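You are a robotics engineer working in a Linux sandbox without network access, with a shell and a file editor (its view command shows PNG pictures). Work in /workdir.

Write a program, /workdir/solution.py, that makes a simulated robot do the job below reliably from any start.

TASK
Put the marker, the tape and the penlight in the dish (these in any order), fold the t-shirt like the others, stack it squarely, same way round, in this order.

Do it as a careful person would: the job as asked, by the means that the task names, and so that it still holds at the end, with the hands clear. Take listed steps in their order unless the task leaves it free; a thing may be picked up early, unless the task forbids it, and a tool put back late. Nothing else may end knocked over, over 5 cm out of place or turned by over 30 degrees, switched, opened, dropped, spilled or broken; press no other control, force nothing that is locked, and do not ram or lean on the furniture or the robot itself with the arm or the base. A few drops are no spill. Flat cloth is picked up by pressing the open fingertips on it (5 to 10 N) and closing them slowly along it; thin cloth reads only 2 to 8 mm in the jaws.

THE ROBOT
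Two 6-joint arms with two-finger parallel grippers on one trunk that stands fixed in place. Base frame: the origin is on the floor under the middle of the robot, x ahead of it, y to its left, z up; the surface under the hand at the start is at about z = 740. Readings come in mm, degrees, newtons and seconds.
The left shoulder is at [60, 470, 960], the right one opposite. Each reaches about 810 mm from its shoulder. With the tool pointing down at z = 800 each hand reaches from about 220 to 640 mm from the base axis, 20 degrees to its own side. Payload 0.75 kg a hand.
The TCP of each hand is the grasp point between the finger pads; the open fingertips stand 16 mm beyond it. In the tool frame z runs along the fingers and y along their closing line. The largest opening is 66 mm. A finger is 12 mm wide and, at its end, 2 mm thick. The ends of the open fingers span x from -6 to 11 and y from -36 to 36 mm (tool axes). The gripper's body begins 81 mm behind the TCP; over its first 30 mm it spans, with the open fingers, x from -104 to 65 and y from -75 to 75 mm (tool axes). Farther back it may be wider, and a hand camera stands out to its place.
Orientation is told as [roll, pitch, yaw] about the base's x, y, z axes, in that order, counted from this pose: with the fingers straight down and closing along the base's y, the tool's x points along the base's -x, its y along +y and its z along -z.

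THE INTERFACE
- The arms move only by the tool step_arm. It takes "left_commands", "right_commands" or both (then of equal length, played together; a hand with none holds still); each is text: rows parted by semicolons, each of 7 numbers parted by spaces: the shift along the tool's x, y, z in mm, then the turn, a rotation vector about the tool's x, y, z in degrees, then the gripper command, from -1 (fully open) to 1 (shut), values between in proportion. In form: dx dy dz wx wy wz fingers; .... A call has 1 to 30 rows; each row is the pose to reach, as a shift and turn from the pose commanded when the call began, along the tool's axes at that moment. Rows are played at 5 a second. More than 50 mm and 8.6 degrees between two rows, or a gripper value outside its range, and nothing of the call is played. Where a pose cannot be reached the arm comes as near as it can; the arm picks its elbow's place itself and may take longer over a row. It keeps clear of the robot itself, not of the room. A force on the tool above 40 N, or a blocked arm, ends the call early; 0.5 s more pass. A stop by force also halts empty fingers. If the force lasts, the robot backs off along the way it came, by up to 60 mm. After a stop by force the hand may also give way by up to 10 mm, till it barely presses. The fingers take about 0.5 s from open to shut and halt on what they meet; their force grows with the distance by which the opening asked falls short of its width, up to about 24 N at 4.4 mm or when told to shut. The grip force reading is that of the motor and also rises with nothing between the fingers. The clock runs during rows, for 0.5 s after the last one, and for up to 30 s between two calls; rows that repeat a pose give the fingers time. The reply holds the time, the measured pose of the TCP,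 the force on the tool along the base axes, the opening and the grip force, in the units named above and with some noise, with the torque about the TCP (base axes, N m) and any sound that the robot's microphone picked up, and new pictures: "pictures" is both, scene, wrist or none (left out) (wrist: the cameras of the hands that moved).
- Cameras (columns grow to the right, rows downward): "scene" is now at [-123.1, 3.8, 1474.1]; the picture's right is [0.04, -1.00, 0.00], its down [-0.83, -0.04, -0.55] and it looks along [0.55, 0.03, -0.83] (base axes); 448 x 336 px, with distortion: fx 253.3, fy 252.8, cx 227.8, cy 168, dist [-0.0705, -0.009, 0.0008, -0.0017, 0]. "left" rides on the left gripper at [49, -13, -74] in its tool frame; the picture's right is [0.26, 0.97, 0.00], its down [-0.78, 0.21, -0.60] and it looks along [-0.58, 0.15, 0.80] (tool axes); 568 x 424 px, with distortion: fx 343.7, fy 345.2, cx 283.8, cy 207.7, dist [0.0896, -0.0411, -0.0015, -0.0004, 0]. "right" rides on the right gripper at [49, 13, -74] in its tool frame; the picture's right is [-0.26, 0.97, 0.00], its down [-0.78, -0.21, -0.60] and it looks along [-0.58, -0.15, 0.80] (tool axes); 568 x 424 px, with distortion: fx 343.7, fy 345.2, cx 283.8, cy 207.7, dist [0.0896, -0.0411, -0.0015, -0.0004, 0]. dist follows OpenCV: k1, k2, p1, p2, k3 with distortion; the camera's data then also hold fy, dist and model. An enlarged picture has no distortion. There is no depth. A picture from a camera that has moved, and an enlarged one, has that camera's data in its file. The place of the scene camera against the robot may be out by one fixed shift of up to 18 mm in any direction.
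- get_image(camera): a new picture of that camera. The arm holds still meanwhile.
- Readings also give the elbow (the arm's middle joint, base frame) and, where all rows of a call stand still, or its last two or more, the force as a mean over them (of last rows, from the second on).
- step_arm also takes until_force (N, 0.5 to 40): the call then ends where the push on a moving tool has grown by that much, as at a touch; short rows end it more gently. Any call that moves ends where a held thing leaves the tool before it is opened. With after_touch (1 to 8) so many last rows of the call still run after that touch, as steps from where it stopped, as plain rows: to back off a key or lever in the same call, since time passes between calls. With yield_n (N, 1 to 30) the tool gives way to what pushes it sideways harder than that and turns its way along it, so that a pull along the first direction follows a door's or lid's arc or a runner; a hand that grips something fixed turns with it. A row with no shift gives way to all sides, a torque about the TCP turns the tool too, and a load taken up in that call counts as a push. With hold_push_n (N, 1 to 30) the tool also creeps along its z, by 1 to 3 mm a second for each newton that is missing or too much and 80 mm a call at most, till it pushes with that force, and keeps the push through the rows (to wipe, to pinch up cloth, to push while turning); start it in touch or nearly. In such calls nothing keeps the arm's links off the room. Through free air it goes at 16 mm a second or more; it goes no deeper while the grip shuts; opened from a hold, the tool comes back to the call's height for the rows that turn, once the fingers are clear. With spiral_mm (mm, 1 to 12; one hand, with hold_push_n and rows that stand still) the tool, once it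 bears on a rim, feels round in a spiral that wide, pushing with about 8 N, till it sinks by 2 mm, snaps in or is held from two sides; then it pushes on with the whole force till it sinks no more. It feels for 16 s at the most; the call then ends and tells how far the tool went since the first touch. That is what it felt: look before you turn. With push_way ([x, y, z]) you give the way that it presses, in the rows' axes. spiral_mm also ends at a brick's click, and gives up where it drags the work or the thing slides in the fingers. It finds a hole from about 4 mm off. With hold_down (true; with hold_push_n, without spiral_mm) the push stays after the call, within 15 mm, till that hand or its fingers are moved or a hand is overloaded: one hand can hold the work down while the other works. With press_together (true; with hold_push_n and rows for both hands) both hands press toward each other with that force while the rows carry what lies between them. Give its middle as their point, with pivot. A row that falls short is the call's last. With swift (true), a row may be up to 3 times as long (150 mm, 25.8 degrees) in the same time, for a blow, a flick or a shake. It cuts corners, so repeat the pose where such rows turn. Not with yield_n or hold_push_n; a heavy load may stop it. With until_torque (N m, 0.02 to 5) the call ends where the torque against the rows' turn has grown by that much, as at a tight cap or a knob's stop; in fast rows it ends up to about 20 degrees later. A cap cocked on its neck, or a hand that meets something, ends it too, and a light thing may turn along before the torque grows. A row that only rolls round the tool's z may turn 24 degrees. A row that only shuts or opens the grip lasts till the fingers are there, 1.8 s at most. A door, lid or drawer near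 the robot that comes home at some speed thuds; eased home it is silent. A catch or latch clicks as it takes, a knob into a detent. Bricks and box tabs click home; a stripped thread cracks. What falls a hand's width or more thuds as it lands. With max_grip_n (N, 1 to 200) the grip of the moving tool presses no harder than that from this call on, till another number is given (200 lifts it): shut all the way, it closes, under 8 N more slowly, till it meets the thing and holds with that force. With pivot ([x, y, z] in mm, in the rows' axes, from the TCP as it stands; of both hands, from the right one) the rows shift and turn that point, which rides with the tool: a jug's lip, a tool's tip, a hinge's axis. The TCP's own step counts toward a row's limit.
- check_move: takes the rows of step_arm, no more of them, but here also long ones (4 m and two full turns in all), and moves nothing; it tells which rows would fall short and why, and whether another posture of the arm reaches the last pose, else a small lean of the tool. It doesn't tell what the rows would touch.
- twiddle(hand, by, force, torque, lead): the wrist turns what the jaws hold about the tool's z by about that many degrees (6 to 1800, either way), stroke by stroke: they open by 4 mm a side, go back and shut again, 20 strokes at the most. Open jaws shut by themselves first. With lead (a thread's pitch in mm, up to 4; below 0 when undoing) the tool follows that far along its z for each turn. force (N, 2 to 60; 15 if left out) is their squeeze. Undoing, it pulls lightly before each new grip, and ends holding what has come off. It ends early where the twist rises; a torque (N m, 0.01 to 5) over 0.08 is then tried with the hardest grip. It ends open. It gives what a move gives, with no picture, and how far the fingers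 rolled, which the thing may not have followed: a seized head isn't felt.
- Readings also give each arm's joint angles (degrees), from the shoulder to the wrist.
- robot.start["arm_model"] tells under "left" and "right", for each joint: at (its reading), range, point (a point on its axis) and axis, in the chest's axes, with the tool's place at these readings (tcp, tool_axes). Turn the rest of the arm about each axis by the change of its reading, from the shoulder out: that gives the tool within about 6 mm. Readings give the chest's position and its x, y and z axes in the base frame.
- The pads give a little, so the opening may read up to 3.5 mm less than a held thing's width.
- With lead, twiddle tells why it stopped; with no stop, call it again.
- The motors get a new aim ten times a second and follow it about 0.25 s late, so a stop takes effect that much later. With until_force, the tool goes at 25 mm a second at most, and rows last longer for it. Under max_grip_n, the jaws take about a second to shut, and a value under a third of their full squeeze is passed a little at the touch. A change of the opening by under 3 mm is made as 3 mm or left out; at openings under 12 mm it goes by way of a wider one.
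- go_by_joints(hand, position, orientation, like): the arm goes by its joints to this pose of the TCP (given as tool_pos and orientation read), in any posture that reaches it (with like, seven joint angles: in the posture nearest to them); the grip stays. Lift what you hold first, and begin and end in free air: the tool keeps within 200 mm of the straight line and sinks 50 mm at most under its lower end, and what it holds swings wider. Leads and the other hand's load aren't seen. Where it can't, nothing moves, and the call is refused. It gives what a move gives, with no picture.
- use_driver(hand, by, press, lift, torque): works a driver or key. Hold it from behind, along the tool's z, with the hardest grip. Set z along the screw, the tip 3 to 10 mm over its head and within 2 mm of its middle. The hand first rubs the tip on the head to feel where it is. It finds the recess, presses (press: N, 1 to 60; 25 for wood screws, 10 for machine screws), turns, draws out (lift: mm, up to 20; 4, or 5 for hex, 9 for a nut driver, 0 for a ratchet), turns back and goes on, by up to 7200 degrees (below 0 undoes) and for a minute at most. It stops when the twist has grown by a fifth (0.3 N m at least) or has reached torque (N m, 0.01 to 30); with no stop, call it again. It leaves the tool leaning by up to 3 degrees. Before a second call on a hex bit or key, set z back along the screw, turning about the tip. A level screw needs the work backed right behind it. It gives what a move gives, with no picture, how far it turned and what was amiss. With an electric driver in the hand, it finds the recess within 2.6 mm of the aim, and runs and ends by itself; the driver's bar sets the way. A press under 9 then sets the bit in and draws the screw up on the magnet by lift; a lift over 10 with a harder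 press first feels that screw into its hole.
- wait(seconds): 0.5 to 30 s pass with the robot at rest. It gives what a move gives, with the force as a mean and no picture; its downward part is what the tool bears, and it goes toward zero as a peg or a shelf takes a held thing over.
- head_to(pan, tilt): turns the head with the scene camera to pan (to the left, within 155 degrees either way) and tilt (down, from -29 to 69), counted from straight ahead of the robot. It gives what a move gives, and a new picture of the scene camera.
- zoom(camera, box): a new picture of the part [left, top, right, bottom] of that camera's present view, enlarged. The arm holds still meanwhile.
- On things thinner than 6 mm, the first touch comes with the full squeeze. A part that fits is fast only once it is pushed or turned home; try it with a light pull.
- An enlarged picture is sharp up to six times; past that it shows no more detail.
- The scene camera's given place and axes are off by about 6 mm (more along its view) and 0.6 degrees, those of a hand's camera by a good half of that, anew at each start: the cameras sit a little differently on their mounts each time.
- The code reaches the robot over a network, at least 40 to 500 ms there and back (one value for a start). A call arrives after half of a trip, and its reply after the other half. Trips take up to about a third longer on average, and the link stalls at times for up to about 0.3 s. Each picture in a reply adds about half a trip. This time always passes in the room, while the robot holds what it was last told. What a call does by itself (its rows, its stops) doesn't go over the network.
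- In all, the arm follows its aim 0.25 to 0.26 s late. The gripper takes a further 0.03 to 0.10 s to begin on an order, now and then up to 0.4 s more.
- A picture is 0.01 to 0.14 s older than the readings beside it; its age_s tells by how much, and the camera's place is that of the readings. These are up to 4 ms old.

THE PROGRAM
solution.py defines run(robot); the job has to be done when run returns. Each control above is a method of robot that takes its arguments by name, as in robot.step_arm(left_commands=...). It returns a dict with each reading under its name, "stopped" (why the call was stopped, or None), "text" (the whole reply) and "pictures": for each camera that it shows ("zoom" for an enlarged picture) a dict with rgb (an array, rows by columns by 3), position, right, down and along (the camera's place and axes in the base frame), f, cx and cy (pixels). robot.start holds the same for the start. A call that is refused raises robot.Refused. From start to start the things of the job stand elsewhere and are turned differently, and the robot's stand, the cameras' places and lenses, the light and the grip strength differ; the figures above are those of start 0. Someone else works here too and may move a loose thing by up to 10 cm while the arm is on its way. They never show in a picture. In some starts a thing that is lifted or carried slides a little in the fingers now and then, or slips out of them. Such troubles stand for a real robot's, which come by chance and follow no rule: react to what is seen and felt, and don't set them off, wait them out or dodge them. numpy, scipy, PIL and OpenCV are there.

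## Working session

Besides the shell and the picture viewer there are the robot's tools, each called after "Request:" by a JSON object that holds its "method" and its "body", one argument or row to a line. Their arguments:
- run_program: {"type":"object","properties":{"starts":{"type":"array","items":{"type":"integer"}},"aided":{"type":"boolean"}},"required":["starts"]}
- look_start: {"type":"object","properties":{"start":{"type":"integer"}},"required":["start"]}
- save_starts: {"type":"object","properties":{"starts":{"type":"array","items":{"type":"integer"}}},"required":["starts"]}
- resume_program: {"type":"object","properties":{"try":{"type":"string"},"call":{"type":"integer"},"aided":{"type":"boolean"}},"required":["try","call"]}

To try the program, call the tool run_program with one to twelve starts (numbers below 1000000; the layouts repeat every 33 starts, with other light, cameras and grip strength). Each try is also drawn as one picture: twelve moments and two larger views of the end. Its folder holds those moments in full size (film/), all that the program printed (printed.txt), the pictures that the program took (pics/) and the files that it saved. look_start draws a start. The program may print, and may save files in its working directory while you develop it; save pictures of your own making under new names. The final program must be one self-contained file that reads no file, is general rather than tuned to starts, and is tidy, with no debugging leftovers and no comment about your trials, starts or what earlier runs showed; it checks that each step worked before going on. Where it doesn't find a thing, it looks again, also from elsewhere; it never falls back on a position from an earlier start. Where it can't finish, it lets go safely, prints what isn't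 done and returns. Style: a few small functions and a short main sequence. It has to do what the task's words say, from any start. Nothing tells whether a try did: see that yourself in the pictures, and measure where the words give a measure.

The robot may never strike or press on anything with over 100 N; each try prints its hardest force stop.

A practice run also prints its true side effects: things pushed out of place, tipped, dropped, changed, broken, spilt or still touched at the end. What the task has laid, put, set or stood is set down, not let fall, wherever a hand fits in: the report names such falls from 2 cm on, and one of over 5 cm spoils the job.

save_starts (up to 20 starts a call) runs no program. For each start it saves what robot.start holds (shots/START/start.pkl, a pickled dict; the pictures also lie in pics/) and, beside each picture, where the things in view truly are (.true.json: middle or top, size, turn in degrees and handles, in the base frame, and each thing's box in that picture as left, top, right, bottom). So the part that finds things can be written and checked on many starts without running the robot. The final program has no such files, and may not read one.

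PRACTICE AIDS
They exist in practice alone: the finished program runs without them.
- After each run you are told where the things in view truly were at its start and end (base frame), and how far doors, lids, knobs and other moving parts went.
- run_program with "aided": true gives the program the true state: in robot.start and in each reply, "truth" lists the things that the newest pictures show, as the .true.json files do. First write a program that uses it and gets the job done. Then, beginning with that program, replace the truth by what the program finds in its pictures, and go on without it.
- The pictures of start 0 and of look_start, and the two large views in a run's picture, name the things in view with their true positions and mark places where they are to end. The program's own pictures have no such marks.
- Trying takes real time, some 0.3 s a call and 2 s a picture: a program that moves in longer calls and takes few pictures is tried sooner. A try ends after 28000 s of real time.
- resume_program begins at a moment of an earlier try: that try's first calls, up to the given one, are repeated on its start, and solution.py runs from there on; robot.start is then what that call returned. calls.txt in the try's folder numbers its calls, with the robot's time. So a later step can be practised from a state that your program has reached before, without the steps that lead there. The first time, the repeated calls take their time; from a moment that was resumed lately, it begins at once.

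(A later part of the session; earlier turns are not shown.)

Request:
{"method": "run_program", "body": {
  "starts": [2036,2037,2038,2039,2040,2041,2042,2043,2044,2045,2048,2067],
  "aided": false
}}

```text
start 2036: the program ran to its end; ended at 390 s after 288 calls; force stops 1, the hardest at 44 N; side effects: none; picture: runs/034_start2036/film.png
truly, at the start (base frame, mm): marker middle [297.0, -334.0, 751.0], turned -24.0 degrees; dish top [292.0, 337.0, 744.0], turned -87.0 degrees; tape middle [429.0, -359.0, 753.0], turned -105.0 degrees; penlight middle [433.0, 276.0, 749.0], turned -62.0 degrees; work t-shirt middle [490.0, -58.0, 750.0], its own corners (two of the hem, then the upper outer ends) [[252.0, -292.0, 742.0], [181.0, 175.0, 750.0], [569.0, 280.0, 747.0], [679.0, -398.0, 744.0]], the middle of its top edge [723.0, -59.0, 742.0], 73% lying open; dish middle [292.0, 337.0, 755.0], turned -87.0 degrees
truly, at the end (base frame, mm): marker middle [294.0, 295.0, 753.0], turned 178.0 degrees; dish top [288.0, 334.0, 744.0], turned -89.0 degrees; tape middle [343.0, 342.0, 757.0], turned -3.0 degrees; penlight middle [259.0, 369.0, 753.0], turned -1.0 degrees; work t-shirt middle [372.0, -580.0, 793.0], its own corners (two of the hem, then the upper outer ends) [[490.0, -462.0, 797.0], [486.0, -690.0, 787.0], [385.0, -532.0, 789.0], [370.0, -510.0, 780.0]], the middle of its top edge [560.0, -578.0, 781.0], 27% lying open; folded t-shirt middle [381.0, -587.0, 769.0], turned -88.0 degrees; folded t-shirt middle [399.0, -592.0, 749.0], turned -91.0 degrees
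The job is done.

start 2037: the program ran to its end; ended at 375 s after 290 calls; force stops 0; side effects: none; picture: runs/034_start2037/film.png
truly, at the start (base frame, mm): marker middle [272.0, -314.0, 751.0], turned 12.0 degrees; dish top [309.0, 366.0, 744.0], turned -91.0 degrees; tape middle [461.0, -319.0, 753.0], turned -104.0 degrees; penlight middle [492.0, 413.0, 749.0], turned -72.0 degrees; work t-shirt middle [490.0, -8.0, 750.0], its own corners (two of the hem, then the upper outer ends) [[252.0, -242.0, 742.0], [181.0, 225.0, 750.0], [569.0, 330.0, 747.0], [679.0, -348.0, 744.0]], the middle of its top edge [723.0, -9.0, 742.0], 73% lying open; dish middle [309.0, 366.0, 755.0], turned -91.0 degrees
truly, at the end (base frame, mm): marker middle [313.0, 328.0, 755.0], turned -178.0 degrees; dish top [311.0, 365.0, 744.0], turned -89.0 degrees; tape middle [365.0, 369.0, 757.0], turned 0.0 degrees; penlight middle [280.0, 400.0, 753.0], turned 1.0 degrees; work t-shirt middle [367.0, -533.0, 792.0], its own corners (two of the hem, then the upper outer ends) [[477.0, -407.0, 797.0], [499.0, -651.0, 787.0], [417.0, -473.0, 780.0], [369.0, -471.0, 781.0]], the middle of its top edge [555.0, -539.0, 781.0], 29% lying open; folded t-shirt middle [382.0, -536.0, 769.0], turned -89.0 degrees; folded t-shirt middle [400.0, -542.0, 749.0], turned -91.0 degrees; dish middle [311.0, 365.0, 755.0], turned -89.0 degrees
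The job is done.

start 2038: the program ran to its end; ended at 451 s after 301 calls; force stops 0; side effects: none; picture: runs/034_start2038/film.png
truly, at the start (base frame, mm): marker middle [290.0, -348.0, 751.0], turned -24.0 degrees; dish top [303.0, 329.0, 744.0], turned -79.0 degrees; tape middle [474.0, -357.0, 753.0], turned -89.0 degrees; penlight middle [563.0, 376.0, 749.0], turned 133.0 degrees; work t-shirt middle [490.0, -58.0, 750.0], its own corners (two of the hem, then the upper outer ends) [[252.0, -292.0, 742.0], [181.0, 175.0, 750.0], [569.0, 280.0, 747.0], [679.0, -398.0, 744.0]], the middle of its top edge [723.0, -59.0, 742.0], 73% lying open; dish middle [303.0, 329.0, 755.0], turned -79.0 degrees
truly, at the end (base frame, mm): marker middle [307.0, 294.0, 755.0], turned -169.0 degrees; dish top [304.0, 331.0, 744.0], turned -79.0 degrees; tape middle [356.0, 351.0, 757.0], turned 8.0 degrees; penlight middle [267.0, 364.0, 753.0], turned -167.0 degrees; work t-shirt middle [381.0, -600.0, 792.0], its own corners (two of the hem, then the upper outer ends) [[506.0, -490.0, 800.0], [493.0, -692.0, 788.0], [412.0, -531.0, 789.0], [367.0, -537.0, 784.0]], the middle of its top edge [575.0, -612.0, 773.0], 29% lying open; folded t-shirt middle [382.0, -586.0, 769.0], turned -89.0 degrees; folded t-shirt middle [400.0, -592.0, 749.0], turned -92.0 degrees
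Stopped, as an edge of the t-shirt is not where it should be. Not made sure of: stacking it squarely, putting the full dish back.

start 2039: the program ran to its end; ended at 409 s after 280 calls; force stops 1, the hardest at 46 N; side effects: none; picture: runs/034_start2039/film.png
truly, at the start (base frame, mm): marker middle [328.0, -330.0, 751.0], turned 0.0 degrees; dish top [303.0, 278.0, 744.0], turned -97.0 degrees; tape middle [451.0, -357.0, 753.0], turned -76.0 degrees; penlight middle [481.0, 327.0, 749.0], turned -32.0 degrees; work t-shirt middle [490.0, -58.0, 750.0], its own corners (two of the hem, then the upper outer ends) [[252.0, -292.0, 742.0], [181.0, 175.0, 750.0], [569.0, 280.0, 747.0], [679.0, -398.0, 744.0]], the middle of its top edge [723.0, -59.0, 742.0], 73% lying open; dish middle [303.0, 278.0, 755.0], turned -97.0 degrees
truly, at the end (base frame, mm): marker middle [317.0, 243.0, 755.0], turned -169.0 degrees; dish top [314.0, 280.0, 744.0], turned -87.0 degrees; tape middle [366.0, 289.0, 757.0], turned 5.0 degrees; penlight middle [284.0, 317.0, 753.0], turned 11.0 degrees; work t-shirt middle [365.0, -586.0, 792.0], its own corners (two of the hem, then the upper outer ends) [[475.0, -458.0, 799.0], [499.0, -702.0, 791.0], [370.0, -551.0, 784.0], [361.0, -522.0, 789.0]], the middle of its top edge [549.0, -588.0, 781.0], 28% lying open; folded t-shirt middle [381.0, -585.0, 769.0], turned -88.0 degrees; folded t-shirt middle [399.0, -591.0, 749.0], turned -91.0 degrees
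The job is done.

start 2040: the program ran to its end; ended at 401 s after 289 calls; force stops 0; side effects: none; picture: runs/034_start2040/film.png
truly, at the start (base frame, mm): marker middle [333.0, -275.0, 751.0], turned 17.0 degrees; dish top [350.0, 395.0, 744.0], turned -97.0 degrees; tape middle [544.0, -314.0, 753.0], turned -70.0 degrees; penlight middle [548.0, 397.0, 749.0], turned -135.0 degrees; work t-shirt middle [540.0, -8.0, 750.0], its own corners (two of the hem, then the upper outer ends) [[302.0, -242.0, 742.0], [231.0, 225.0, 750.0], [619.0, 330.0, 747.0], [729.0, -348.0, 744.0]], the middle of its top edge [773.0, -9.0, 742.0], 73% lying open; dish middle [350.0, 395.0, 755.0], turned -97.0 degrees
truly, at the end (base frame, mm): marker middle [349.0, 350.0, 755.0], turned 176.0 degrees; dish top [354.0, 392.0, 744.0], turned -95.0 degrees; tape middle [407.0, 389.0, 757.0], turned 175.0 degrees; penlight middle [336.0, 433.0, 753.0], turned 178.0 degrees; work t-shirt middle [422.0, -536.0, 792.0], its own corners (two of the hem, then the upper outer ends) [[527.0, -413.0, 785.0], [525.0, -645.0, 796.0], [437.0, -506.0, 785.0], [421.0, -455.0, 780.0]], the middle of its top edge [609.0, -549.0, 781.0], 29% lying open; folded t-shirt middle [432.0, -535.0, 769.0], turned -89.0 degrees; folded t-shirt middle [449.0, -541.0, 749.0], turned -91.0 degrees; dish middle [354.0, 392.0, 755.0], turned -95.0 degrees
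The job is done.

start 2041: the program ran to its end; ended at 355 s after 291 calls; force stops 0; side effects: none; picture: runs/034_start2041/film.png
truly, at the start (base frame, mm): marker middle [353.0, -338.0, 751.0], turned -4.0 degrees; dish top [384.0, 344.0, 744.0], turned -91.0 degrees; tape middle [480.0, -342.0, 753.0], turned -43.0 degrees; penlight middle [647.0, 404.0, 749.0], turned 83.0 degrees; work t-shirt middle [540.0, -58.0, 750.0], its own corners (two of the hem, then the upper outer ends) [[302.0, -292.0, 742.0], [231.0, 175.0, 750.0], [619.0, 280.0, 747.0], [729.0, -398.0, 744.0]], the middle of its top edge [773.0, -59.0, 742.0], 73% lying open; dish middle [384.0, 344.0, 755.0], turned -91.0 degrees
truly, at the end (base frame, mm): marker middle [365.0, 298.0, 755.0], turned 173.0 degrees; dish top [375.0, 340.0, 744.0], turned -94.0 degrees; tape middle [425.0, 342.0, 757.0], turned 172.0 degrees; penlight middle [345.0, 379.0, 753.0], turned 177.0 degrees; work t-shirt middle [418.0, -593.0, 792.0], its own corners (two of the hem, then the upper outer ends) [[519.0, -479.0, 797.0], [552.0, -688.0, 789.0], [451.0, -538.0, 782.0], [416.0, -551.0, 790.0]], the middle of its top edge [603.0, -596.0, 781.0], 28% lying open; folded t-shirt middle [432.0, -586.0, 769.0], turned -89.0 degrees; folded t-shirt middle [450.0, -593.0, 749.0], turned -92.0 degrees
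The job is done.

start 2042: the program ran to its end; ended at 389 s after 284 calls; force stops 0; side effects: none; picture: runs/034_start2042/film.png
truly, at the start (base frame, mm): marker middle [322.0, -353.0, 751.0], turned -1.0 degrees; dish top [368.0, 297.0, 744.0], turned -85.0 degrees; tape middle [475.0, -369.0, 753.0], turned -109.0 degrees; penlight middle [623.0, 391.0, 749.0], turned 97.0 degrees; work t-shirt middle [490.0, -58.0, 750.0], its own corners (two of the hem, then the upper outer ends) [[252.0, -292.0, 742.0], [181.0, 175.0, 750.0], [569.0, 280.0, 747.0], [679.0, -398.0, 744.0]], the middle of its top edge [723.0, -59.0, 742.0], 73% lying open; dish middle [368.0, 297.0, 755.0], turned -85.0 degrees
truly, at the end (base frame, mm): marker middle [365.0, 257.0, 755.0], turned -172.0 degrees; dish top [371.0, 297.0, 744.0], turned -82.0 degrees; tape middle [419.0, 313.0, 757.0], turned 5.0 degrees; penlight middle [336.0, 331.0, 753.0], turned -171.0 degrees; work t-shirt middle [369.0, -589.0, 793.0], its own corners (two of the hem, then the upper outer ends) [[477.0, -475.0, 799.0], [487.0, -687.0, 793.0], [382.0, -536.0, 791.0], [356.0, -540.0, 790.0]], the middle of its top edge [562.0, -590.0, 781.0], 28% lying open; folded t-shirt middle [382.0, -585.0, 769.0], turned -89.0 degrees; folded t-shirt middle [400.0, -592.0, 749.0], turned -91.0 degrees
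The job is done.

start 2043: the program ran to its end; ended at 437 s after 291 calls; force stops 0; side effects: none; picture: runs/034_start2043/film.png
truly, at the start (base frame, mm): marker middle [314.0, -325.0, 751.0], turned 2.0 degrees; dish top [372.0, 361.0, 744.0], turned -88.0 degrees; tape middle [524.0, -290.0, 753.0], turned -70.0 degrees; penlight middle [582.0, 442.0, 749.0], turned -80.0 degrees; work t-shirt middle [540.0, -8.0, 750.0], its own corners (two of the hem, then the upper outer ends) [[302.0, -242.0, 742.0], [231.0, 225.0, 750.0], [619.0, 330.0, 747.0], [729.0, -348.0, 744.0]], the middle of its top edge [773.0, -9.0, 742.0], 73% lying open; dish middle [372.0, 361.0, 755.0], turned -88.0 degrees; folded t-shirt middle [432.0, -536.0, 769.0], turned -89.0 degrees
truly, at the end (base frame, mm): marker middle [373.0, 330.0, 755.0], turned -169.0 degrees; dish top [373.0, 366.0, 744.0], turned -83.0 degrees; tape middle [423.0, 384.0, 757.0], turned 11.0 degrees; penlight middle [349.0, 406.0, 753.0], turned 16.0 degrees; work t-shirt middle [424.0, -540.0, 792.0], its own corners (two of the hem, then the upper outer ends) [[539.0, -414.0, 791.0], [534.0, -648.0, 799.0], [445.0, -484.0, 782.0], [431.0, -475.0, 783.0]], the middle of its top edge [613.0, -547.0, 781.0], 29% lying open; folded t-shirt middle [432.0, -535.0, 769.0], turned -89.0 degrees; folded t-shirt middle [450.0, -542.0, 749.0], turned -91.0 degrees; dish middle [373.0, 366.0, 755.0], turned -83.0 degrees
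The job is done.

start 2044: the program ran to its end; ended at 384 s after 289 calls; force stops 0; side effects: none; picture: runs/034_start2044/film.png
truly, at the start (base frame, mm): marker middle [343.0, -342.0, 751.0], turned -14.0 degrees; dish top [316.0, 268.0, 744.0], turned -87.0 degrees; tape middle [471.0, -341.0, 753.0], turned -57.0 degrees; penlight middle [506.0, 422.0, 749.0], turned 139.0 degrees; work t-shirt middle [490.0, -58.0, 750.0], its own corners (two of the hem, then the upper outer ends) [[252.0, -292.0, 742.0], [181.0, 175.0, 750.0], [569.0, 280.0, 747.0], [679.0, -398.0, 744.0]], the middle of its top edge [723.0, -59.0, 742.0], 73% lying open; dish middle [316.0, 268.0, 755.0], turned -87.0 degrees
truly, at the end (base frame, mm): marker middle [299.0, 226.0, 755.0], turned 173.0 degrees; dish top [309.0, 267.0, 744.0], turned -92.0 degrees; tape middle [354.0, 273.0, 757.0], turned 174.0 degrees; penlight middle [281.0, 313.0, 753.0], turned -177.0 degrees; work t-shirt middle [374.0, -588.0, 792.0], its own corners (two of the hem, then the upper outer ends) [[478.0, -464.0, 799.0], [487.0, -691.0, 788.0], [404.0, -532.0, 789.0], [370.0, -537.0, 789.0]], the middle of its top edge [564.0, -597.0, 781.0], 29% lying open; folded t-shirt middle [381.0, -584.0, 769.0], turned -89.0 degrees; folded t-shirt middle [399.0, -591.0, 749.0], turned -91.0 degrees
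The job is done.

start 2045: the program ran to its end; ended at 455 s after 304 calls; force stops 0; side effects: none; picture: runs/034_start2045/film.png
truly, at the start (base frame, mm): marker middle [324.0, -318.0, 751.0], turned -9.0 degrees; dish top [347.0, 354.0, 744.0], turned -94.0 degrees; tape middle [542.0, -317.0, 753.0], turned -118.0 degrees; penlight middle [563.0, 443.0, 749.0], turned 156.0 degrees; work t-shirt middle [540.0, -8.0, 750.0], its own corners (two of the hem, then the upper outer ends) [[302.0, -242.0, 742.0], [231.0, 225.0, 750.0], [619.0, 330.0, 747.0], [729.0, -348.0, 744.0]], the middle of its top edge [773.0, -9.0, 742.0], 73% lying open; dish middle [347.0, 354.0, 755.0], turned -94.0 degrees
truly, at the end (base frame, mm): marker middle [345.0, 327.0, 755.0], turned -173.0 degrees; dish top [351.0, 361.0, 744.0], turned -88.0 degrees; tape middle [400.0, 374.0, 757.0], turned 1.0 degrees; penlight middle [335.0, 412.0, 753.0], turned -178.0 degrees; work t-shirt middle [426.0, -542.0, 792.0], its own corners (two of the hem, then the upper outer ends) [[529.0, -413.0, 791.0], [545.0, -656.0, 788.0], [448.0, -498.0, 788.0], [430.0, -479.0, 790.0]], the middle of its top edge [614.0, -548.0, 781.0], 29% lying open; folded t-shirt middle [432.0, -535.0, 769.0], turned -89.0 degrees; folded t-shirt middle [450.0, -541.0, 749.0], turned -91.0 degrees
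The job is done.

start 2048: the program ran to its end; ended at 353 s after 289 calls; force stops 1, the hardest at 40 N; side effects: none; picture: runs/034_start2048/film.png
truly, at the start (base frame, mm): marker middle [390.0, -339.0, 751.0], turned 3.0 degrees; dish top [413.0, 285.0, 744.0], turned -76.0 degrees; tape middle [511.0, -370.0, 753.0], turned -51.0 degrees; penlight middle [606.0, 350.0, 749.0], turned 158.0 degrees; work t-shirt middle [590.0, -58.0, 750.0], its own corners (two of the hem, then the upper outer ends) [[352.0, -292.0, 742.0], [281.0, 175.0, 750.0], [669.0, 280.0, 747.0], [779.0, -398.0, 744.0]], the middle of its top edge [823.0, -59.0, 742.0], 73% lying open; dish middle [413.0, 285.0, 755.0], turned -76.0 degrees; folded t-shirt middle [482.0, -586.0, 769.0], turned -89.0 degrees
truly, at the end (base frame, mm): marker middle [417.0, 253.0, 753.0], turned -172.0 degrees; dish top [409.0, 290.0, 744.0], turned -78.0 degrees; tape middle [460.0, 310.0, 757.0], turned -169.0 degrees; penlight middle [378.0, 331.0, 753.0], turned -164.0 degrees; work t-shirt middle [474.0, -586.0, 793.0], its own corners (two of the hem, then the upper outer ends) [[596.0, -456.0, 795.0], [609.0, -696.0, 795.0], [500.0, -537.0, 789.0], [474.0, -533.0, 792.0]], the middle of its top edge [657.0, -591.0, 781.0], 29% lying open; folded t-shirt middle [482.0, -585.0, 769.0], turned -89.0 degrees; folded t-shirt middle [500.0, -592.0, 749.0], turned -91.0 degrees
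The job is done.

start 2067: the program ran to its end; ended at 437 s after 290 calls; force stops 0; side effects: none; picture: runs/034_start2067/film.png
truly, at the start (base frame, mm): marker middle [312.0, -365.0, 751.0], turned 13.0 degrees; dish top [324.0, 351.0, 744.0], turned -91.0 degrees; tape middle [426.0, -337.0, 753.0], turned -95.0 degrees; penlight middle [521.0, 339.0, 749.0], turned 162.0 degrees; work t-shirt middle [490.0, -58.0, 750.0], its own corners (two of the hem, then the upper outer ends) [[252.0, -292.0, 742.0], [181.0, 175.0, 750.0], [569.0, 280.0, 747.0], [679.0, -398.0, 744.0]], the middle of its top edge [723.0, -59.0, 742.0], 73% lying open; dish middle [324.0, 351.0, 755.0], turned -91.0 degrees; folded t-shirt middle [382.0, -586.0, 769.0], turned -89.0 degrees; folded t-shirt middle [400.0, -593.0, 749.0], turned -91.0 degrees
truly, at the end (base frame, mm): marker middle [295.0, 310.0, 753.0], turned 168.0 degrees; dish top [314.0, 348.0, 744.0], turned -98.0 degrees; tape middle [359.0, 352.0, 757.0], turned -12.0 degrees; penlight middle [288.0, 393.0, 753.0], turned 172.0 degrees; work t-shirt middle [381.0, -587.0, 793.0], its own corners (two of the hem, then the upper outer ends) [[492.0, -461.0, 796.0], [481.0, -693.0, 789.0], [411.0, -545.0, 789.0], [388.0, -539.0, 794.0]], the middle of its top edge [570.0, -588.0, 779.0], 29% lying open; folded t-shirt middle [382.0, -586.0, 769.0], turned -89.0 degrees; folded t-shirt middle [400.0, -592.0, 749.0], turned -91.0 degrees
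The job is done.
```

```bash
cd /workdir/dev; ls; ls /workdir; cat uw.py | head -80
```

```text
a1.py
a2.py
a3.py
a4.py
a5.py
a6.py
a7.py
a8.py
build.sh
col.py
cp.py
cr.py
cr2.py
d1.py
e1.py
e2.py
e3.py
e4.py
e5.py
e6.py
fc.py
fin.py
final.sh
ids.py
jaw.py
jaw2.py
jaw3.py
lib0.py
lint.py
lp.py
mkids.py
mock.py
mont.py
out
p1.py
p2.py
p3.py
p4.py
p5.py
p6.py
ps.py
pw.py
rel.py
row.py
seq.py
sm.sh
sol_031.py
sol_032.py
sol_034.py
src
src_014
src_015
src_016
src_017
src_018
src_019
src_020
src_021
src_022
src_024
src_030
src_031
src_032
src_033
src_034
st.py
t1.py
tn.py
ud.py
up.py
uw.py
var.py
viz.py
wv.py
__pycache__
dev
pics
runs
shots
solution.py
start0
# unaided runs: uw.py RUN starts rounds cols w [noline]
from row import *
import os,re
src=open('/workdir/dev/sol_031.py').read(); G={}; exec(src,G)
def wrists(d):
    fs=[]
    for f in sorted(glob.glob(d+'pics/*_zoom.json')):
        j=json.load(open(f))
        if 1120<j['position'][2]<1200 and j['position'][1]<-200: fs.append(f[:-5]+'.png')
    return {-1:fs[0::2],1:fs[1::2]}
def load(f,gain=None):
    p=loadpic(f)
    if gain is not None: p['rgb']=np.clip(p['rgb']*gain,0,255).astype(np.uint8)
    return p
def setup(run,s):
    d=f'../runs/{run}_start{s}/'; ox,oy=OFF.get(int(s)%33,(0,0))
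    pile=G['Pile'](G['Frame']((561+ox,-587+oy),0.3),354,279,774); W=wrists(d)
    gain=G['white_balance'](loadpic(d+'pics/000_right.png')) if os.path.exists(d+'pics/000_right.png') else G['white_balance'](loadpic(W[1][0]))
    return pile,W,gain,ox,oy
if __name__=='__main__':
  run=sys.argv[1]; ims=[]; w=int(sys.argv[5]) if len(sys.argv)>5 else 400
  for s in sys.argv[2].split(','):
    pile,W,gain,ox,oy=setup(run,s); n=len(W[1])-1
    for r in map(int,sys.argv[3].split(',')):
        if r>=n or n<1: ims.append(np.zeros((w,w,3),np.uint8)); continue
        r=r%n; out=np.zeros((w,w,3),np.uint8); res=440/w; txt=''
        for side in (-1,1):
            b,c=load(W[side][0],gain),load(W[side][r+1],gain); under,over=G['outlines_on_pile'](b,c,pile,side)
            sh=under[0]-G['patches_on'](pile,b,G['tint'](b)<0.78,pile.top-8)[0]
            im=ortho([c],z=pile.top+17,xr=(160+ox-sh[0],600+ox-sh[0]),yr=(-805+oy-sh[1],-365+oy-sh[1]),res=res,grid=False)[:w,:w].copy()
            im=np.clip(im*(140/np.median(im[im[...,2]>im[...,0]*1.3][:,2])),0,255).astype(np.uint8)
            if len(sys.argv)<7:
              for o,col in ((under,(255,0,0)),):
                cv2.polylines(im,[np.int32(np.c_[(-365+oy-o[:,1])/res,(600+ox-o[:,0])/res])],True,col,1)
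            sl=slice(0,w//2) if side>0 else slice(w//2,w); out[:,sl]=im[:,sl]
            txt+=' %s %s %s'%('L' if side>0 else 'R',[round(G['inset'](under,over,pile.frame,d,side)) for d in (70,120,190,260,319)],[round(x) for x in G['end_insets'](under,over,pile.frame,side)])
        print(s,'r%d/%d'%(r,n),txt.replace(', ',','))
        ims.append(label(out,f'{s} r{r}'))
  sheet(ims,int(sys.argv[4]),'out/b.png')
```

```bash
cd /workdir/dev; python3 uw.py 034 2036,2037,2039,2040,2041,2042,2043,2044,2045,2048,2067 -1 4 400; ls ../runs/034_start2038 ../runs/034_start2038/pics | head -80; cat ../runs/034_start2038/printed.txt
```

```text
2036 r1/2  R [10,6,2,1,7] [-3,-9] L [-4,-3,-3,-2,1] [2,-6]
2037 r1/2  R [1,-1,-3,0,0] [-1,-3] L [-7,-3,-5,-5,-3] [-11,-8]
2039 r1/2  R [6,0,-5,-2,1] [-1,5] L [-3,-4,-4,2,2] [-12,-6]
2040 r1/2  R [-4,-6,7,-3,1] [7,-2] L [-3,-4,-8,1,5] [-3,-11]
2041 r1/2  R [0,-3,-2,-6,-3] [1,-4] L [2,7,11,16,15] [-15,-5]
2042 r1/2  R [8,3,0,-3,0] [4,-9] L [1,5,10,14,10] [-2,-11]
2043 r1/2  R [-3,-7,-10,-12,-9] [10,-10] L [-1,0,0,0,2] [0,-11]
2044 r1/2  R [1,-3,-3,-1,4] [5,-8] L [0,-1,-1,-2,-7] [1,-10]
2045 r1/2  R [-5,-6,25,-7,-5] [7,-10] L [-9,-2,1,-3,-6] [4,-11]
2048 r1/2  R [12,4,-3,-8,-5] [13,-14] L [-4,-6,-7,-5,-8] [-1,-9]
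2067 r1/2  R [-2,10,3,6,10] [12,-11] L [-7,-8,-7,6,2] [11,-11]
../runs/034_start2038:
calls.txt
film
film.png
pics
printed.txt
solution.py

../runs/034_start2038/pics:
000_left.json
000_left.png
000_right.json
000_right.png
000_scene.json
000_scene.png
001_scene.json
001_scene.png
003_zoom.json
003_zoom.png
004_zoom.json
004_zoom.png
007_zoom.json
007_zoom.png
008_zoom.json
008_zoom.png
010_zoom.json
010_zoom.png
011_zoom.json
011_zoom.png
014_zoom.json
014_zoom.png
015_zoom.json
015_zoom.png
017_zoom.json
017_zoom.png
024_zoom.json
024_zoom.png
026_zoom.json
026_zoom.png
029_zoom.json
029_zoom.png
033_zoom.json
033_zoom.png
035_zoom.json
035_zoom.png
038_zoom.json
038_zoom.png
039_zoom.json
039_zoom.png
040_zoom.json
040_zoom.png
042_zoom.json
042_zoom.png
043_zoom.json
043_zoom.png
044_zoom.json
044_zoom.png
045_zoom.json
045_zoom.png
048_zoom.json
048_zoom.png
049_zoom.json
049_zoom.png
054_zoom.json
054_zoom.png
058_zoom.json
058_zoom.png
059_zoom.json
059_zoom.png
062_zoom.json
062_zoom.png
072_zoom.json
072_zoom.png
073_zoom.json
073_zoom.png
076_zoom.json
076_zoom.png
077_zoom.json
077_zoom.png
080_zoom.json
Stopped, as an edge of the t-shirt is not where it should be. Not made sure of: stacking it squarely, putting the full dish back.
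```

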